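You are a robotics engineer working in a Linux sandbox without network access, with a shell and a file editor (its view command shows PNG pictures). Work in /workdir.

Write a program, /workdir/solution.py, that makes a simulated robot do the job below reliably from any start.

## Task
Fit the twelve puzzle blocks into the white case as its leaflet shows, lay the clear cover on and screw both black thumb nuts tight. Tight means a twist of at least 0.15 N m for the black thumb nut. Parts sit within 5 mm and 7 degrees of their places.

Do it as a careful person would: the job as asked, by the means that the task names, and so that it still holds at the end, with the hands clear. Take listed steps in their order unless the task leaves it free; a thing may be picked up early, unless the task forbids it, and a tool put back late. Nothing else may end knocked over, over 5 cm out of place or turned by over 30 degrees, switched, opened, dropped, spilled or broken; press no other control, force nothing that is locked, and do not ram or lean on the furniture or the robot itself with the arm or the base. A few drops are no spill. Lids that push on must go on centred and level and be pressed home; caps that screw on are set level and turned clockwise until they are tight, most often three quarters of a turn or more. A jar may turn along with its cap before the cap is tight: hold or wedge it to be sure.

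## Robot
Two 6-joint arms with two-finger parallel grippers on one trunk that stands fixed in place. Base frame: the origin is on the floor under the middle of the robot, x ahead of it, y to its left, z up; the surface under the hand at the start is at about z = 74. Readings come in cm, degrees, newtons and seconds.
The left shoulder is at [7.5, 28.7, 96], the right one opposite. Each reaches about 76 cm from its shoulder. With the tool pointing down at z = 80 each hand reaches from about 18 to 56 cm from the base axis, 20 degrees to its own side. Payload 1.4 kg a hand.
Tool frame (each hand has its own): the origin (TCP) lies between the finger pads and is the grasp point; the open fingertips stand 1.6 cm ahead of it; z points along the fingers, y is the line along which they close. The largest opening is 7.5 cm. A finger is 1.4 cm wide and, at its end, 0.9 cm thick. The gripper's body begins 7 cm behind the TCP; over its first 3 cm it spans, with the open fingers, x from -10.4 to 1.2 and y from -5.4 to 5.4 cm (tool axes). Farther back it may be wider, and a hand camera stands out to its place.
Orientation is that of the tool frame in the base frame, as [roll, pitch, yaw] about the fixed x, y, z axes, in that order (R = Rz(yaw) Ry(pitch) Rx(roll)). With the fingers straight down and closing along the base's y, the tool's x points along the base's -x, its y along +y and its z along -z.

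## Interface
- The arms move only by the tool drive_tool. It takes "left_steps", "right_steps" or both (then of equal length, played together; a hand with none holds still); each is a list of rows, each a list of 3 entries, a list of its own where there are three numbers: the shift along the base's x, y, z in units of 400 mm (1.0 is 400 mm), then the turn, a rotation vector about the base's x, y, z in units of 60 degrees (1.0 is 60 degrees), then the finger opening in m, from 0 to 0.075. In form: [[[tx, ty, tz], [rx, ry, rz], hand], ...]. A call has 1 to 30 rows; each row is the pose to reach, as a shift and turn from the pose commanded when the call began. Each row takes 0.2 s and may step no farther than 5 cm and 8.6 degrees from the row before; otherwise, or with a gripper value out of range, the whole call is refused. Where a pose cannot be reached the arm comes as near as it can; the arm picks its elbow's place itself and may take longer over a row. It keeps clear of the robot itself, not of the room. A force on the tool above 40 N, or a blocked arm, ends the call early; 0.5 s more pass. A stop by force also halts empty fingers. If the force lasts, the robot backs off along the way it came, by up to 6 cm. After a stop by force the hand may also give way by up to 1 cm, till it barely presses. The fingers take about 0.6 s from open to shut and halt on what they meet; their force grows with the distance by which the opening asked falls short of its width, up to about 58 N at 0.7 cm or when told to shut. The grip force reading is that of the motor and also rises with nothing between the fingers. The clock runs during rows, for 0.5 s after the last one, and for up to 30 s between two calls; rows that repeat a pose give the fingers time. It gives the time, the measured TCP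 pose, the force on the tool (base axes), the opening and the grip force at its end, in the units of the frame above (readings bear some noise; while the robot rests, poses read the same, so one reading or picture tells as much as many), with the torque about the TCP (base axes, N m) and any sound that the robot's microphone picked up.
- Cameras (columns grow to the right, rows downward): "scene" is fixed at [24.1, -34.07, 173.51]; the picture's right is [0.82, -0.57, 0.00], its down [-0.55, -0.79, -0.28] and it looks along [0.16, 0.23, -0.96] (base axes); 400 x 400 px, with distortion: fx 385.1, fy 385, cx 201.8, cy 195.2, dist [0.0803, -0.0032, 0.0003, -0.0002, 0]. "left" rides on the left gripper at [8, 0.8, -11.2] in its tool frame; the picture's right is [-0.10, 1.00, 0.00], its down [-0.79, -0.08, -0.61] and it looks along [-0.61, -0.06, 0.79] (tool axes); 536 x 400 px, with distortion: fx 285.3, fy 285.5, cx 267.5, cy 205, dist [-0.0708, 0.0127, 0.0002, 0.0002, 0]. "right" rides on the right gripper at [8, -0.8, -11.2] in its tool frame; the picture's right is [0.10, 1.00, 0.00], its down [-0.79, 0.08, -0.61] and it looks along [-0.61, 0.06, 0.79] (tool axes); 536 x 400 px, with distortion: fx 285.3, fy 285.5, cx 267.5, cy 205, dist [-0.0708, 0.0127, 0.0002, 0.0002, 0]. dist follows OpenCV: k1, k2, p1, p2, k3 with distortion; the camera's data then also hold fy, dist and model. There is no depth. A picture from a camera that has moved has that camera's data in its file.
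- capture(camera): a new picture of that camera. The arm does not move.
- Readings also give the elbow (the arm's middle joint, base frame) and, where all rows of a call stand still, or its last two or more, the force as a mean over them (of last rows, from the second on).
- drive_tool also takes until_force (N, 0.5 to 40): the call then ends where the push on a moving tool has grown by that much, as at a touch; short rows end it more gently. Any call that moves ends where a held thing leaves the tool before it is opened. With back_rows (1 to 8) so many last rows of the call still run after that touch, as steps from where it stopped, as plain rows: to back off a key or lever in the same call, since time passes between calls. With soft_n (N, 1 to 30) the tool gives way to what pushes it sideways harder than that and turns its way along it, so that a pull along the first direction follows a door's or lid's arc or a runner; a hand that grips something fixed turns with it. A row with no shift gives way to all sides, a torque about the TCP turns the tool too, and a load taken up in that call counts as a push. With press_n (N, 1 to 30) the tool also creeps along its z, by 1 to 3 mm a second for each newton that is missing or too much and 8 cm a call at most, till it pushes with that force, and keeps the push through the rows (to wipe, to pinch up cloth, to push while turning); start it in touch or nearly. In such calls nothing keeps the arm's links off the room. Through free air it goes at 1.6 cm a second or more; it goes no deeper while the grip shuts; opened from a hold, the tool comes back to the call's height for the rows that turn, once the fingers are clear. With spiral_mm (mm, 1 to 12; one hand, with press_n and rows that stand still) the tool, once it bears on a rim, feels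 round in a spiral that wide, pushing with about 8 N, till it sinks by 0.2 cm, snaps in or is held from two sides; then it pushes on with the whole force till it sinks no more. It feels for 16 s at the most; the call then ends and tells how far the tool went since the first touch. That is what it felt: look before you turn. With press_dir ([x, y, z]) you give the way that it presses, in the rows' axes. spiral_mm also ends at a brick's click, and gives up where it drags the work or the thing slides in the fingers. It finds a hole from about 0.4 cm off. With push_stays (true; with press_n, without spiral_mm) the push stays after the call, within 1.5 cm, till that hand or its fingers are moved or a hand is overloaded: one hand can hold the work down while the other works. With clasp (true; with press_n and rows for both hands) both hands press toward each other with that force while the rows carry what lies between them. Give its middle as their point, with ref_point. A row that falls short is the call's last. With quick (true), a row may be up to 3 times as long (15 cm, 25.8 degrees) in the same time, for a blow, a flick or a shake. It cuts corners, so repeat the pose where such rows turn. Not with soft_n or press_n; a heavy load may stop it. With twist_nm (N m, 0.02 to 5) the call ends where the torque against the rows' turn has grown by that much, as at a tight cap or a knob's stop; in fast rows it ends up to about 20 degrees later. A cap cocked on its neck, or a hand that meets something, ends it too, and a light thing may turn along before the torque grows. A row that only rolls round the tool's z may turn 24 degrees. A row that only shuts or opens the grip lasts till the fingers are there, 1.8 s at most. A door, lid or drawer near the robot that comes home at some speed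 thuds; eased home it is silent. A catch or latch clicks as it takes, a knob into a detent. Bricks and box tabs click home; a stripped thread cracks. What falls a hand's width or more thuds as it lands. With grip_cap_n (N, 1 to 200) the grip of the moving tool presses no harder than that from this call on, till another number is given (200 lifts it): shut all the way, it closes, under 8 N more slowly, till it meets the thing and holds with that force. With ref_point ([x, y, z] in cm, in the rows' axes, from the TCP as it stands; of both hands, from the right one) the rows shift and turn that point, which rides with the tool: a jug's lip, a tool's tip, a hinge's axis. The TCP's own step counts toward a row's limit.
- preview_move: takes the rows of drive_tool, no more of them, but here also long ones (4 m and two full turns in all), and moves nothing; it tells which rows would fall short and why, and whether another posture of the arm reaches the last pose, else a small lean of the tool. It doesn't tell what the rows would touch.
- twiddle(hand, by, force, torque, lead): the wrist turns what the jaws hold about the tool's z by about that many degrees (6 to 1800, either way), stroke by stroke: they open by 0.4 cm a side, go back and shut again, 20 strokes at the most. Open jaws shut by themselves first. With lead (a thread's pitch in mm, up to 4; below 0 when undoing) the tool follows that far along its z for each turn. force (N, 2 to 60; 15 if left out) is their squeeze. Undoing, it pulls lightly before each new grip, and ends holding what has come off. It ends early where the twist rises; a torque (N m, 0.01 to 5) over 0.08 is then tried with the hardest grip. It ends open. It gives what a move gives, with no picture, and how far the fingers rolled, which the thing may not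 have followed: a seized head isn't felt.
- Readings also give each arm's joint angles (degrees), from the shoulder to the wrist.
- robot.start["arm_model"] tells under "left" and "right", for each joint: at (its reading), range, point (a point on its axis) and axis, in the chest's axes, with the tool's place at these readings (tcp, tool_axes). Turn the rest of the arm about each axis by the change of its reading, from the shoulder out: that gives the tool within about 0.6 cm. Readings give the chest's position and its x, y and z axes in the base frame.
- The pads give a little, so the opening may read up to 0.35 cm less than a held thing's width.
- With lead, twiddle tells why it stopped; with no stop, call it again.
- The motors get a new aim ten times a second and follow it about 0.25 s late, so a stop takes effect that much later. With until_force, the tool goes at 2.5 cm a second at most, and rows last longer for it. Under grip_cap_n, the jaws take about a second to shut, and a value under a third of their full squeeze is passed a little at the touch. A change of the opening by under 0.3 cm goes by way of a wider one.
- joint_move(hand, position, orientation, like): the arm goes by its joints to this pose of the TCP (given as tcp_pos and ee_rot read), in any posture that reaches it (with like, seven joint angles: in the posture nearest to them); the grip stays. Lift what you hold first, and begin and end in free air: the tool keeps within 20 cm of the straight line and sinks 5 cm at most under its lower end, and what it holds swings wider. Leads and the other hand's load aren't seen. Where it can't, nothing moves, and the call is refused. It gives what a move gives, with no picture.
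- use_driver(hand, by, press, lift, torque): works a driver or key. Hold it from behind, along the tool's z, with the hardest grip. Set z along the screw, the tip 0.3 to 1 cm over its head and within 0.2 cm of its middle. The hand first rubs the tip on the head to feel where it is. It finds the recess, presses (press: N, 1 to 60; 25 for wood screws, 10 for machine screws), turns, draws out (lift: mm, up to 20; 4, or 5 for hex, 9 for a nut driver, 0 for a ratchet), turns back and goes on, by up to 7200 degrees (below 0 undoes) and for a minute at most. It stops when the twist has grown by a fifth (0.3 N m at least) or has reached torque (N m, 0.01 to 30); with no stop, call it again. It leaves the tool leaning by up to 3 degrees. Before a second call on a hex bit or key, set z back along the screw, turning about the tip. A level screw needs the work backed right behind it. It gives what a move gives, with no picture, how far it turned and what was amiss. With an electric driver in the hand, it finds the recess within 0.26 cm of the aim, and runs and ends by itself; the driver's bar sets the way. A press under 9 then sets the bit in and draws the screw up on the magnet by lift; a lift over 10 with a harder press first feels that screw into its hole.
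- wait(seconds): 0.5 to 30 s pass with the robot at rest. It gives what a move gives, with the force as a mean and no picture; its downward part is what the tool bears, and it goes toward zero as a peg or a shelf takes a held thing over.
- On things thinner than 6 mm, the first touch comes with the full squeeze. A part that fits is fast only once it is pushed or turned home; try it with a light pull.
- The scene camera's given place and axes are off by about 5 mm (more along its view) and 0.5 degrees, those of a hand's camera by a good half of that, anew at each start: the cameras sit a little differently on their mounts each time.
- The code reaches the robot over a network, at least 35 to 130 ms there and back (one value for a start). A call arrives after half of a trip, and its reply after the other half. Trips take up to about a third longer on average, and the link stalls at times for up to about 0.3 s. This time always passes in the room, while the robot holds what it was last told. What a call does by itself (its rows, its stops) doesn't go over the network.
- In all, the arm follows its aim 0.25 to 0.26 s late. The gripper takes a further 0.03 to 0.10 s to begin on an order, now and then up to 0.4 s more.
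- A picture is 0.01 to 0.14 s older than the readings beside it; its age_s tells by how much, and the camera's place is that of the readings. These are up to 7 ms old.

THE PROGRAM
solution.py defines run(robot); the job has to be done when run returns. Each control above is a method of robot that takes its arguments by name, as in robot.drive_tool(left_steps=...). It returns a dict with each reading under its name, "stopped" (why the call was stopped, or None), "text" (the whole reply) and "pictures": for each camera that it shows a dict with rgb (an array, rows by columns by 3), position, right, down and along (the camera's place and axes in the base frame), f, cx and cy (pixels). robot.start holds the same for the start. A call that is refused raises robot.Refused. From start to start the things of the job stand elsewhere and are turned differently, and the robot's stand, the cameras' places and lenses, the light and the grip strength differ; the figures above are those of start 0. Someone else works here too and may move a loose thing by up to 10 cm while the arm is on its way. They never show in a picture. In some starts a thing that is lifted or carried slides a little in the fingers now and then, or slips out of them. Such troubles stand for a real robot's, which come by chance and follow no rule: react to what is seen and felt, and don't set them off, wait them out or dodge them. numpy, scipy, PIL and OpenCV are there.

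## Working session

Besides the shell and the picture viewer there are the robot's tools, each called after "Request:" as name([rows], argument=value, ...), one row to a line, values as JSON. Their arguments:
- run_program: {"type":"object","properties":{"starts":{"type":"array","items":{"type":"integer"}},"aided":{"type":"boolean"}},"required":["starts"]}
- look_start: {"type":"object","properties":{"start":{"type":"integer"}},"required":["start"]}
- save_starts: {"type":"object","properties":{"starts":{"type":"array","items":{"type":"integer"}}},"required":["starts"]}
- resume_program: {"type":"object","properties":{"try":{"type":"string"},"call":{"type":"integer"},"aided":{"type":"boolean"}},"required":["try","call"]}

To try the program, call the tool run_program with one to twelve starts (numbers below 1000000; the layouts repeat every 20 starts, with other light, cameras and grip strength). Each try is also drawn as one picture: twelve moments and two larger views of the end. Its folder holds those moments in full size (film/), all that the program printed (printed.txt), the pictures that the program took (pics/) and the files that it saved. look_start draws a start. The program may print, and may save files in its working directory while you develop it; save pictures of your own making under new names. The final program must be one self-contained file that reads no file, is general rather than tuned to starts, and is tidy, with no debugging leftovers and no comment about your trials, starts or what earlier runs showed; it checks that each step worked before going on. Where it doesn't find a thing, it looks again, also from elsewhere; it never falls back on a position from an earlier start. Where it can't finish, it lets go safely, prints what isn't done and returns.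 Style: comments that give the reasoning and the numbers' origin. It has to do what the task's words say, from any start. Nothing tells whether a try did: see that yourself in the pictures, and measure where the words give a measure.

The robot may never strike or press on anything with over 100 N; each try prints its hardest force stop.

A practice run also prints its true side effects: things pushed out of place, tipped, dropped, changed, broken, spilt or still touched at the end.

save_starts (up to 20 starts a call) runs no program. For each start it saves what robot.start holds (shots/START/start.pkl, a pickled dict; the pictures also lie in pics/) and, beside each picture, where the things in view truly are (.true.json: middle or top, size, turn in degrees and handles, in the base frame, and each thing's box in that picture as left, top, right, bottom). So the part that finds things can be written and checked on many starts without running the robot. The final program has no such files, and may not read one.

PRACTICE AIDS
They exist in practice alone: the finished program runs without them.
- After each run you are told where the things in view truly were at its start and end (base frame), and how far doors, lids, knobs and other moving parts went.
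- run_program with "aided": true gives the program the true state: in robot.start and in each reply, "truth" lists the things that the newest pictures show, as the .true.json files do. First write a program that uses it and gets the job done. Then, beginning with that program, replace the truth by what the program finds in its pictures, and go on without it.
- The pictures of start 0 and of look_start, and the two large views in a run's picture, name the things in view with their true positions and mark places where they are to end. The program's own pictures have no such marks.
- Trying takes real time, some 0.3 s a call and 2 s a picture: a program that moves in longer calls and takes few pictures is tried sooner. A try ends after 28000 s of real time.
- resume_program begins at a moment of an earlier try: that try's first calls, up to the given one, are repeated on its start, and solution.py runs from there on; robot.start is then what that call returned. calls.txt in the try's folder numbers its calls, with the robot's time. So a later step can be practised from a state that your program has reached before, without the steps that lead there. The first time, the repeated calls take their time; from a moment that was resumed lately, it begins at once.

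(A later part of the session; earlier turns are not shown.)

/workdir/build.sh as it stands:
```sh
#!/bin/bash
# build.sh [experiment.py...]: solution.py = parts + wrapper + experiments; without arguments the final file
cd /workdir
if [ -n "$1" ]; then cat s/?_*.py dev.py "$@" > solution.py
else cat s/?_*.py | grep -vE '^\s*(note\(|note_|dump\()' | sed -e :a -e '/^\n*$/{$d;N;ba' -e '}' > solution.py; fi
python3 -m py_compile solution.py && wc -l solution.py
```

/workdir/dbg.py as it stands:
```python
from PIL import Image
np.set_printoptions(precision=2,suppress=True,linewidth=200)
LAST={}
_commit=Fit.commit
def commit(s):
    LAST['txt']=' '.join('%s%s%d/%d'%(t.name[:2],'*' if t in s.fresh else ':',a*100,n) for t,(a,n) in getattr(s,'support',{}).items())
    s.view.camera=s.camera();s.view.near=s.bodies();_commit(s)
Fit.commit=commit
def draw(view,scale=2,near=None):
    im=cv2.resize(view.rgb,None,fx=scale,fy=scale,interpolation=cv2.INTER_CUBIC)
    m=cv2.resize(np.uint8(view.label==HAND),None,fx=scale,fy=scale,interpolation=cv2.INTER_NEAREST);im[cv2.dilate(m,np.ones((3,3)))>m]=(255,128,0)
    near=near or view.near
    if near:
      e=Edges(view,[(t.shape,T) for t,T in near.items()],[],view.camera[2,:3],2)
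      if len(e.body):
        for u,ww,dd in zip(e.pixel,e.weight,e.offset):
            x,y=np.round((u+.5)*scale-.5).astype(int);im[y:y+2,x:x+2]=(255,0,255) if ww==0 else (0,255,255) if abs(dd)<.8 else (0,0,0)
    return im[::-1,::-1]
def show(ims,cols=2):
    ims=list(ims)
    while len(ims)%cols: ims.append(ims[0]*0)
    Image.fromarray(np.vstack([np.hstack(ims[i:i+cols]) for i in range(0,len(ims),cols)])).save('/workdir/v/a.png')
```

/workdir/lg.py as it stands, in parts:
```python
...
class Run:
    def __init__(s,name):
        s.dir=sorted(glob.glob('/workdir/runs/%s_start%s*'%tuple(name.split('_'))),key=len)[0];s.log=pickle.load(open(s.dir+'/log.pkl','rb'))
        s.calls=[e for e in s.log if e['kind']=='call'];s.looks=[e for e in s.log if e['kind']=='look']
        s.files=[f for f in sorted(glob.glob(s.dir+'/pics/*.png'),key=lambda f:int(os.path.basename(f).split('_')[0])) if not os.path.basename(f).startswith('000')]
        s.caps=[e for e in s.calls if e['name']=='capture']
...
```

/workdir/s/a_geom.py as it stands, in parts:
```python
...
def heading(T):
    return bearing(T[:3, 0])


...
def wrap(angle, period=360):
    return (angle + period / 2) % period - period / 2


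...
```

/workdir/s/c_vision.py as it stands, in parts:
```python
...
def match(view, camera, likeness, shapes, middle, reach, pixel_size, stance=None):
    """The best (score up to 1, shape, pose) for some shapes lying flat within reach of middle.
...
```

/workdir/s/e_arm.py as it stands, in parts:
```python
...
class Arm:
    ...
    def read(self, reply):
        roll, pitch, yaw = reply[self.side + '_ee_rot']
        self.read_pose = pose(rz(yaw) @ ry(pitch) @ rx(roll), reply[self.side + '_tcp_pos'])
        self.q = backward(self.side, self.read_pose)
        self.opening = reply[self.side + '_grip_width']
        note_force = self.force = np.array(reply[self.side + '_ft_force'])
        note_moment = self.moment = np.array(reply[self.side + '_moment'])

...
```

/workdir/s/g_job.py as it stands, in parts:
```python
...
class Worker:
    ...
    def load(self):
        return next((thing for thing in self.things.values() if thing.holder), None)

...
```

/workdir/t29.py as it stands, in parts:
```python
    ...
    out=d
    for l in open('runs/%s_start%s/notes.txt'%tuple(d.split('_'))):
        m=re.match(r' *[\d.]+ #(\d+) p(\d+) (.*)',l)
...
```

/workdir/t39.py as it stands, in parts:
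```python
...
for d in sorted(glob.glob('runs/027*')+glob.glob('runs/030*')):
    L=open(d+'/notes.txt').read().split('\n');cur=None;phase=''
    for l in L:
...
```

View /workdir/runs/031_start106/film.png

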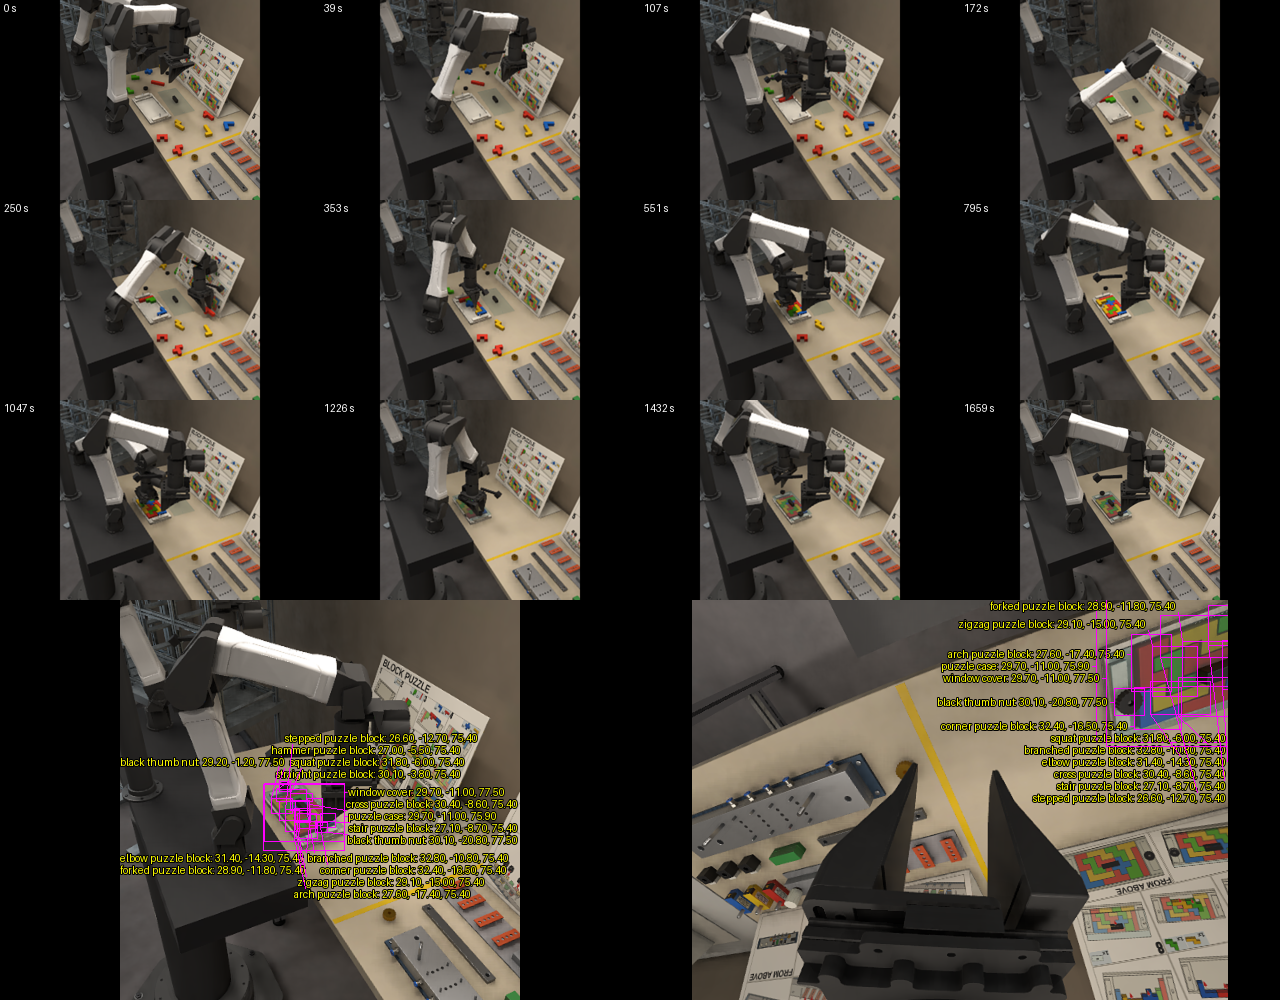

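```bash
cd /workdir; cp solution.py final_031.py; ls runs/031_start106; ls runs/031_start106/film; ls runs/031_start106/pics | tail -3; head -5 runs/031_start106/calls.txt; grep -n -i "reach" runs/031_start106/calls.txt | cut -c1-260
```

```text
calls.txt
film
film.png
pics
printed.txt
solution.py
00_0s.png
01_39s.png
02_107s.png
03_172s.png
04_250s.png
05_353s.png
06_551s.png
07_795s.png
08_1047s.png
09_1226s.png
10_1432s.png
11_1659s.png
832_left.png
834_left.json
834_left.png
1 0.1 s capture
2 0.2 s capture
3 2.6 s drive_tool
4 4.5 s drive_tool
5 6.5 s drive_tool
```

```bash
cd /workdir; cat > mt.py <<'EOF'
"""mt.py RUN_DIR FROM_S TO_S STEP COLS SCALE: montage of the program's own pictures by time"""
import sys,glob,os,json,cv2,numpy as np
d=sys.argv[1];a,b,step,cols=map(int,sys.argv[2:6]);sc=float(sys.argv[6])
calls=[l.split() for l in open(d+'/calls.txt')];caps=[(int(c[0]),float(c[1])) for c in calls if c[3]=='capture']
files=[f for f in sorted(glob.glob(d+'/pics/*.png'),key=lambda f:int(os.path.basename(f).split('_')[0])) if not os.path.basename(f).startswith('000')]
print(len(caps),len(files))
ims=[]
for (n,t),f in [x for x in zip(caps,files) if a<=x[0][1]<=b][::step]:
    im=cv2.resize(cv2.imread(f)[::-1,::-1],None,fx=sc,fy=sc,interpolation=cv2.INTER_AREA)
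    cv2.putText(im,'%s %.0fs'%(os.path.basename(f)[:5],t),(3,13),0,.45,(0,255,255),1);ims.append(im)
while len(ims)%cols: ims.append(ims[0]*0)
cv2.imwrite('v/a.png',np.vstack([np.hstack(ims[i:i+cols]) for i in range(0,len(ims),cols)]))
EOF
python3 mt.py runs/031_start106 620 1040 2 6 0.45; cat runs/031_start106/printed.txt; cat runs/031_start106/pics/834_left.json | head -40
```

```text
259 259
Held up, as the right arm fell short.
Held up, as the right arm fell short.
Held up, as the right arm fell short.
Held up, as the right arm fell short.
Held up, as the W is not where it was.
Held up, as the W could not be brought into a hold that suits its place.
{"position": [22.71, -6.45, 94.35], "right": [-0.6342, 0.7731, 0.0145], "down": [0.6208, 0.4979, 0.6055], "along": [0.4609, 0.3931, -0.7957], "f": 285.3, "cx": 267.5, "cy": 205.0, "fy": 285.5, "dist": [-0.0708, 0.0127, 0.0002, 0.0002, 0], "model": "radial", "age_s": 0.028}
```

View /workdir/v/a.png

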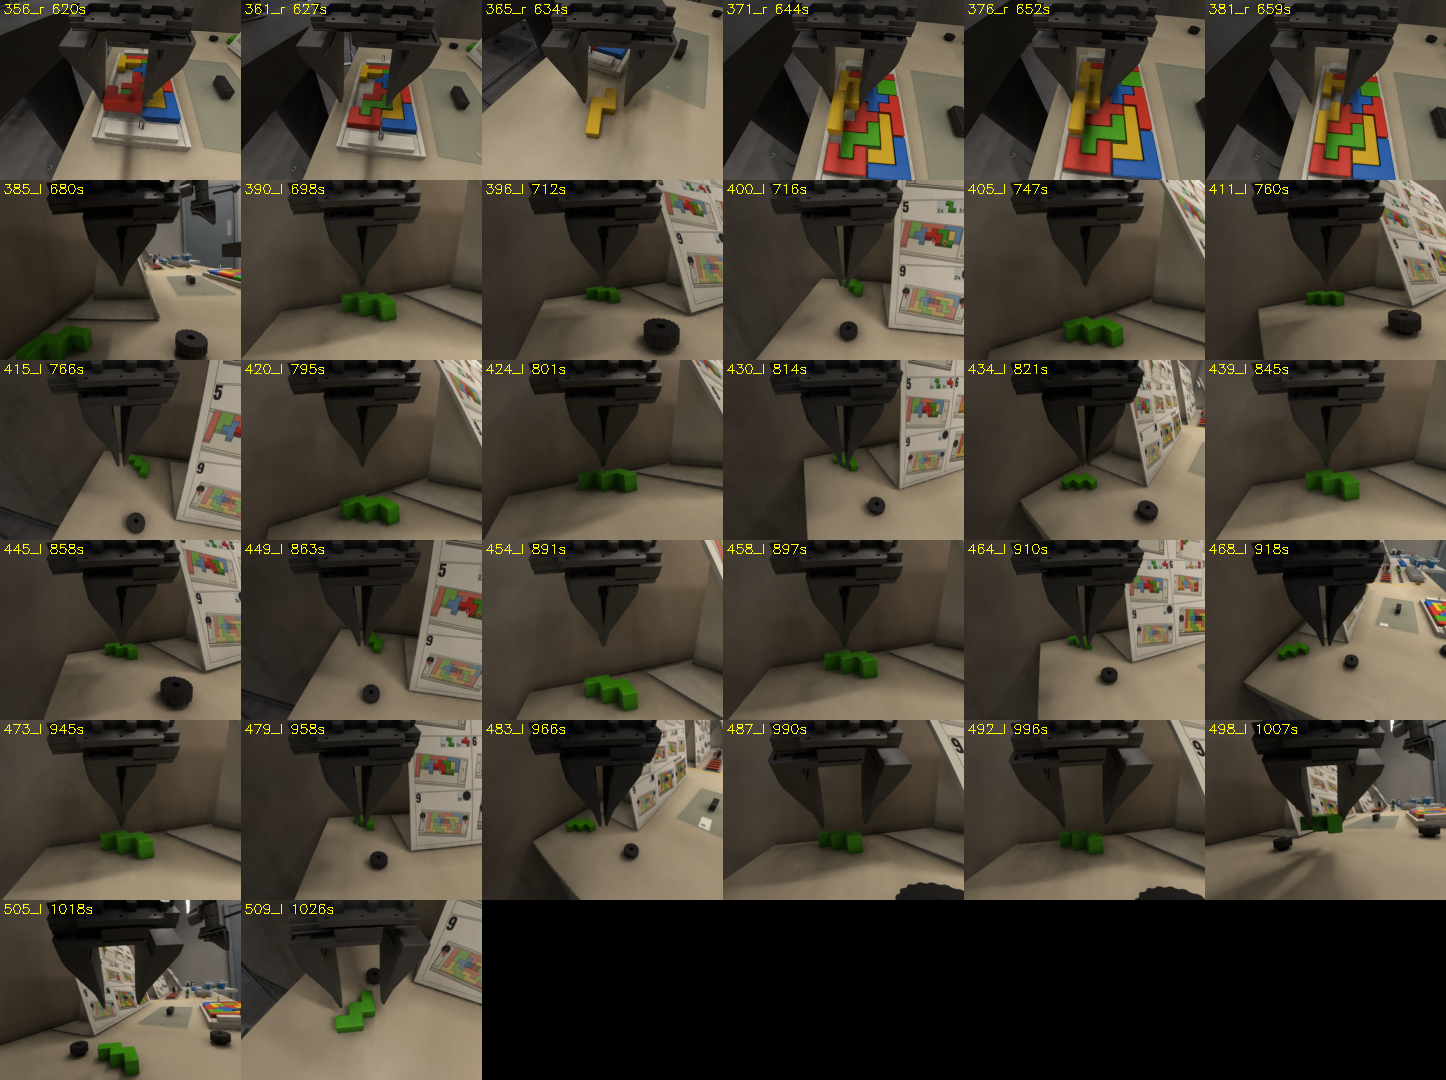

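```bash
cd /workdir; python3 mt.py runs/031_start106 675 865 1 6 0.5; awk '$2>660 && $2<770' runs/031_start106/calls.txt | tr '\n' ';'; for n in 390 405 420 424 439 454 458 473; do python3 -c "
import json;d=json.load(open('runs/031_start106/pics/${n}_left.json'));print($n,d['position'],d['along'])"; done
```

```text
259 259
341 674.9 s drive_tool;342 679.2 s drive_tool;343 679.2 s capture;344 679.8 s capture;345 695.3 s drive_tool;346 695.4 s capture;347 698.4 s drive_tool;348 698.5 s capture;349 701.5 s drive_tool;350 701.5 s capture;351 703.9 s drive_tool;352 709.5 s drive_tool;353 711.5 s drive_tool;354 711.6 s capture;355 713.8 s drive_tool;356 713.9 s capture;357 716.0 s drive_tool;358 716.0 s capture;359 720.5 s drive_tool;360 720.5 s capture;361 746.8 s drive_tool;362 746.8 s capture;363 749.8 s drive_tool;364 749.9 s capture;365 752.2 s drive_tool;366 757.8 s drive_tool;367 759.8 s drive_tool;368 759.9 s capture;369 762.5 s drive_tool;370 762.5 s capture;371 765.7 s drive_tool;372 765.8 s capture;373 769.8 s drive_tool;374 769.8 s capture;390 [52.31, 20.67, 79.64] [0.9574, -0.2826, -0.0591]
405 [53.57, 24.04, 81.61] [0.8518, -0.5239, 0.0085]
420 [53.22, 24.1, 81.65] [0.8521, -0.5232, -0.0]
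424 [52.86, 23.65, 78.34] [0.8684, -0.496, 0.0046]
439 [51.82, 20.99, 80.46] [0.9548, -0.2683, -0.1278]
454 [52.0, 21.09, 82.55] [0.9596, -0.2756, -0.0565]
458 [51.75, 20.9, 79.53] [0.9626, -0.2635, -0.0629]
473 [51.84, 20.69, 79.49] [0.9655, -0.2533, -0.0608]
```

View /workdir/v/a.png

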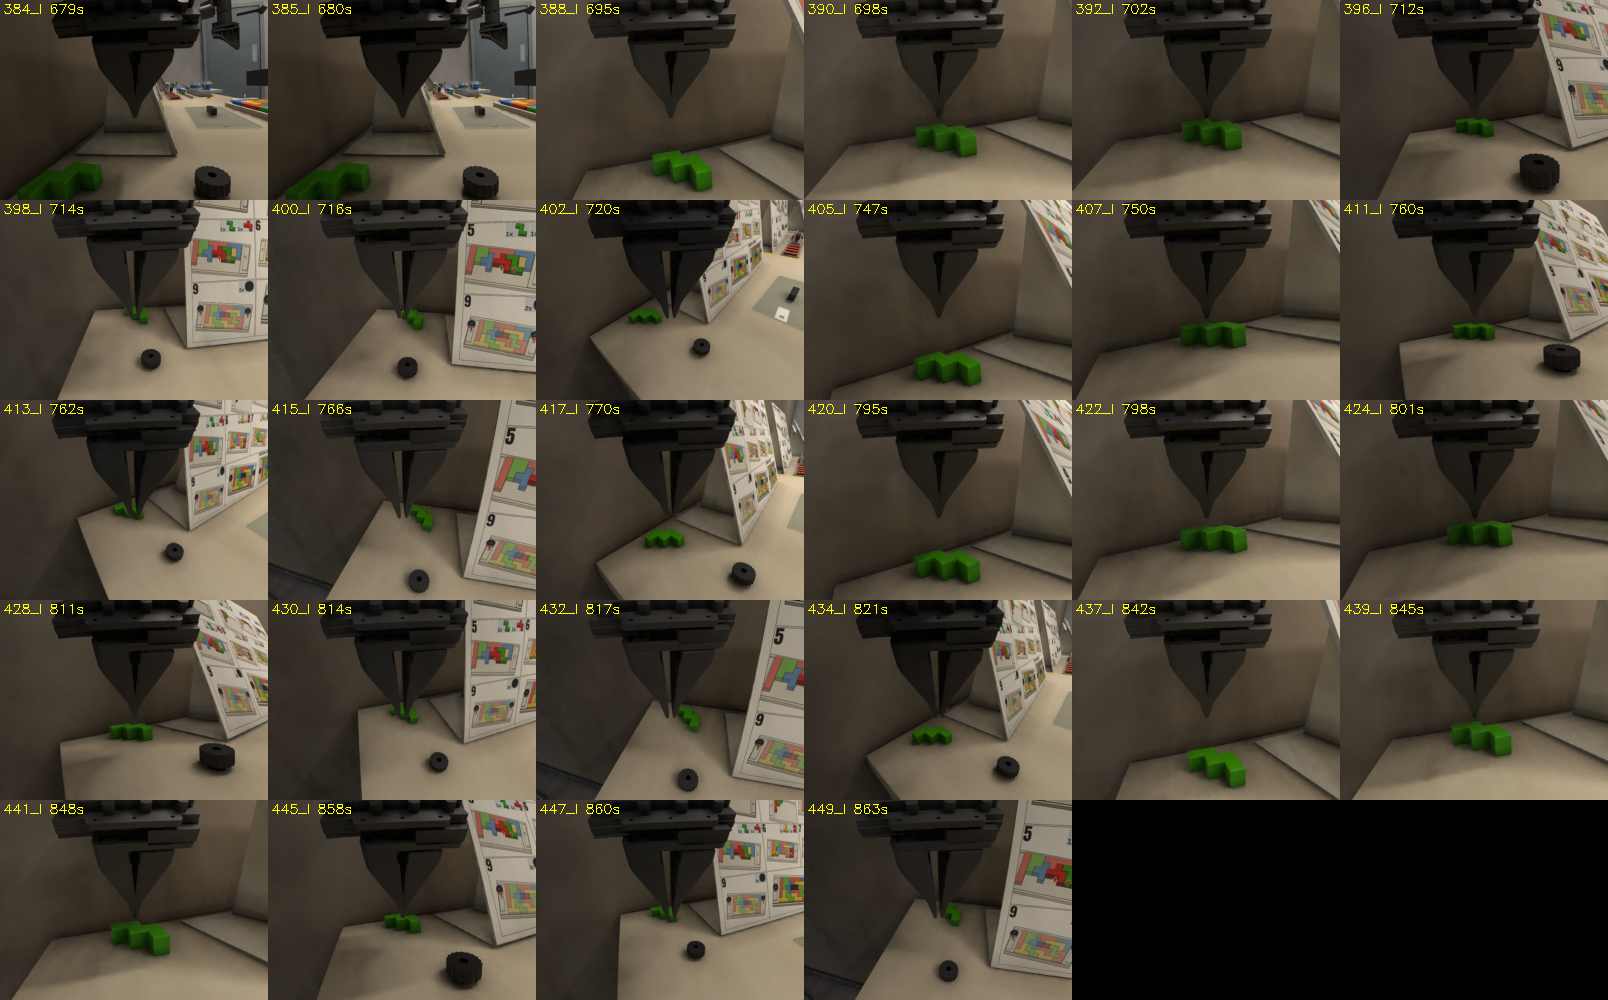

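```bash
cd /workdir; export OMP_NUM_THREADS=1; cat > t41.py <<'EOF'
exec(open('lg.py').read())
import re
np.set_printoptions(precision=1,suppress=True,linewidth=200)
pat=sys.argv[1:] or ['02[7-9]*','030*']
for d in sorted(sum([glob.glob('runs/'+p) for p in pat],[])):
    if not os.path.exists(d+'/notes.txt'): continue
    L=open(d+'/notes.txt').read().split('\n')
    if not any('dragged' in l for l in L): continue
    r=Run(d[5:].replace('start',''))
    for i,l in enumerate(L):
        m=re.match(r' *[\d.]+ #(\d+) p(\d+) dragged (.*)',l)
        if not m: continue
        mv=[x for x in L[:i] if ' MOVE ' in x][-1];name=mv.split()[4];dn=[x for x in L[:i] if ' down ' in x][-1]
        n=int(m[2]);b=[e for e in r.looks if e['n']==n][-1]['after']['things'][name]['local']
        a=[e for e in r.looks if e['n']>n+4][0]['before']['things'][name]['local']
        print(d[5:],n,name,mv.split('w 0')[1],'at',b[:2,3],'moved',(a-b)[:2,3],'turn %.0f'%wrap(heading(a)-heading(b),90),'down',dn.split('down')[1],'end',m[3])
EOF
python3 t41.py
```

```text
027_start45 114 U  yaw 11 tilt 40 drag [-6.87 -1.37 -0.  ] at [ 70.  -33.3] moved [-4.8 -1.1] turn -1 down  [ 3.31 -0.63  7.92] end [13.31  0.82  7.99] [1.8 0.6 2.5]
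027_start75 19 I  yaw 2 tilt 48 drag [-6.99 -0.33 -0.  ] at [71.7 31.8] moved [-5.2 -0.6] turn -11 down  [ 3.38 -0.03  5.13] end [9.98 0.75 5.44] [ 0.1 -0.7  1.5]
027_start75 28 I  yaw 31 tilt 40 drag [-5.97 -3.66 -0.  ] at [66.1 31.1] moved [-5.1 -2.4] turn -16 down  [ 3.37 -0.26  5.76] end [11.35  3.7   5.87] [0.9 0.2 2.3]
030_start85 111 U  yaw 26 tilt 44 drag [-6.27 -3.11 -0.  ] at [ 70.1 -33.1] moved [-0.  -0.5] turn -3 down  [ 6.22 -0.25  8.8 ] end [-0.39  1.07 -7.9 ] [ 1.8  0.2 -0.2]
030_start85 118 U  yaw 10 tilt 40 drag [-6.87 -1.33 -0.  ] at [ 70.1 -33.7] moved [-4.8 -1. ] turn -1 down  [ 3.69 -0.66  8.76] end [13.45  1.2   8.78] [ 0.8 -0.5  1.3]
030_start86 151 W  yaw -77 tilt 48 drag [-1.52  6.83 -0.  ] at [58.7 15.1] moved [-1.3  6.2] turn -0 down  [ 0.88 -0.78  1.2 ] end [ 3.65 -6.32  0.97] [ 1.1 -0.4  1. ]
030_start91 18 I  ya at [70.2 29. ] moved [-5.8  0.2] turn 0 down  [ 3.3  -0.84  7.64] end [12.25 -0.77  7.58] [ 2.8 -0.7  1.2]
030_start95 19 I  yaw 2 tilt 48 drag [-6.99 -0.32 -0.  ] at [71.9 31.7] moved [-6.5 -0.4] turn -0 down  [ 3.12 -0.01  5.86] end [7.83 0.31 5.32] [ 1.4 -0.5  1.4]
030_start95 26 I  yaw 1 tilt 48 drag [-3.5  -0.08 -0.  ] at [65.3 31.3] moved [-3.6  0.4] turn -7 down  [ 2.82 -0.29  4.67] end [7.4  0.03 3.97] [0.8 1.6 1. ]
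```

```bash
cd /workdir; cat > fin.py <<'EOF'
"""fin.py RUN STARTS...: for each start the last picture before the cover is fetched and the last one of all"""
import sys,glob,os,json,cv2,numpy as np
ims=[]
for s in sys.argv[2:]:
    d='runs/%s_start%s'%(sys.argv[1],s)
    files=[f for f in sorted(glob.glob(d+'/pics/*.png'),key=lambda f:int(os.path.basename(f).split('_')[0]))]
    def col(f):
        h=cv2.cvtColor(cv2.imread(f),cv2.COLOR_BGR2HSV);return ((h[...,1]>150)&(h[...,2]>70)).sum()
    best=max(files[-110:-30],key=col)
    for f in best,files[-25],files[-1]:
        im=cv2.imread(f)[::-1,::-1].copy();cv2.putText(im,'%s %s'%(s,os.path.basename(f)),(3,15),0,.55,(0,255,255),1);ims.append(im)
cv2.imwrite('v/a.png',np.vstack([np.hstack(ims[i:i+3]) for i in range(0,len(ims),3)]))
EOF
python3 fin.py 031 108 115
```

```text
(no output)
```

View /workdir/v/a.png

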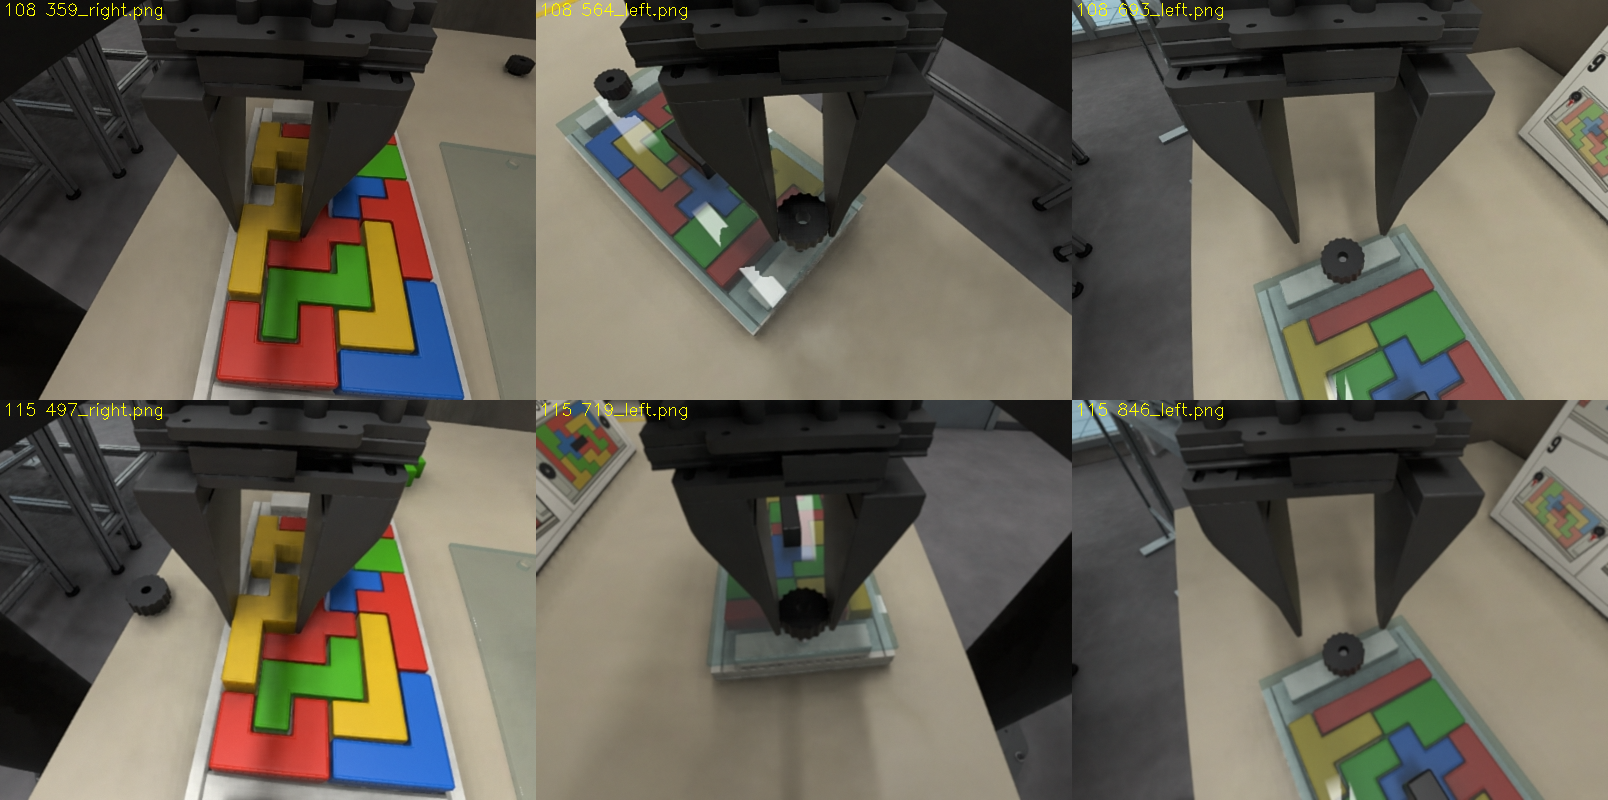

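```bash
cd /workdir; cat x/full.py; ./build.sh x/full.py
```

```text
run = wrapped(run)
2477 solution.py
```

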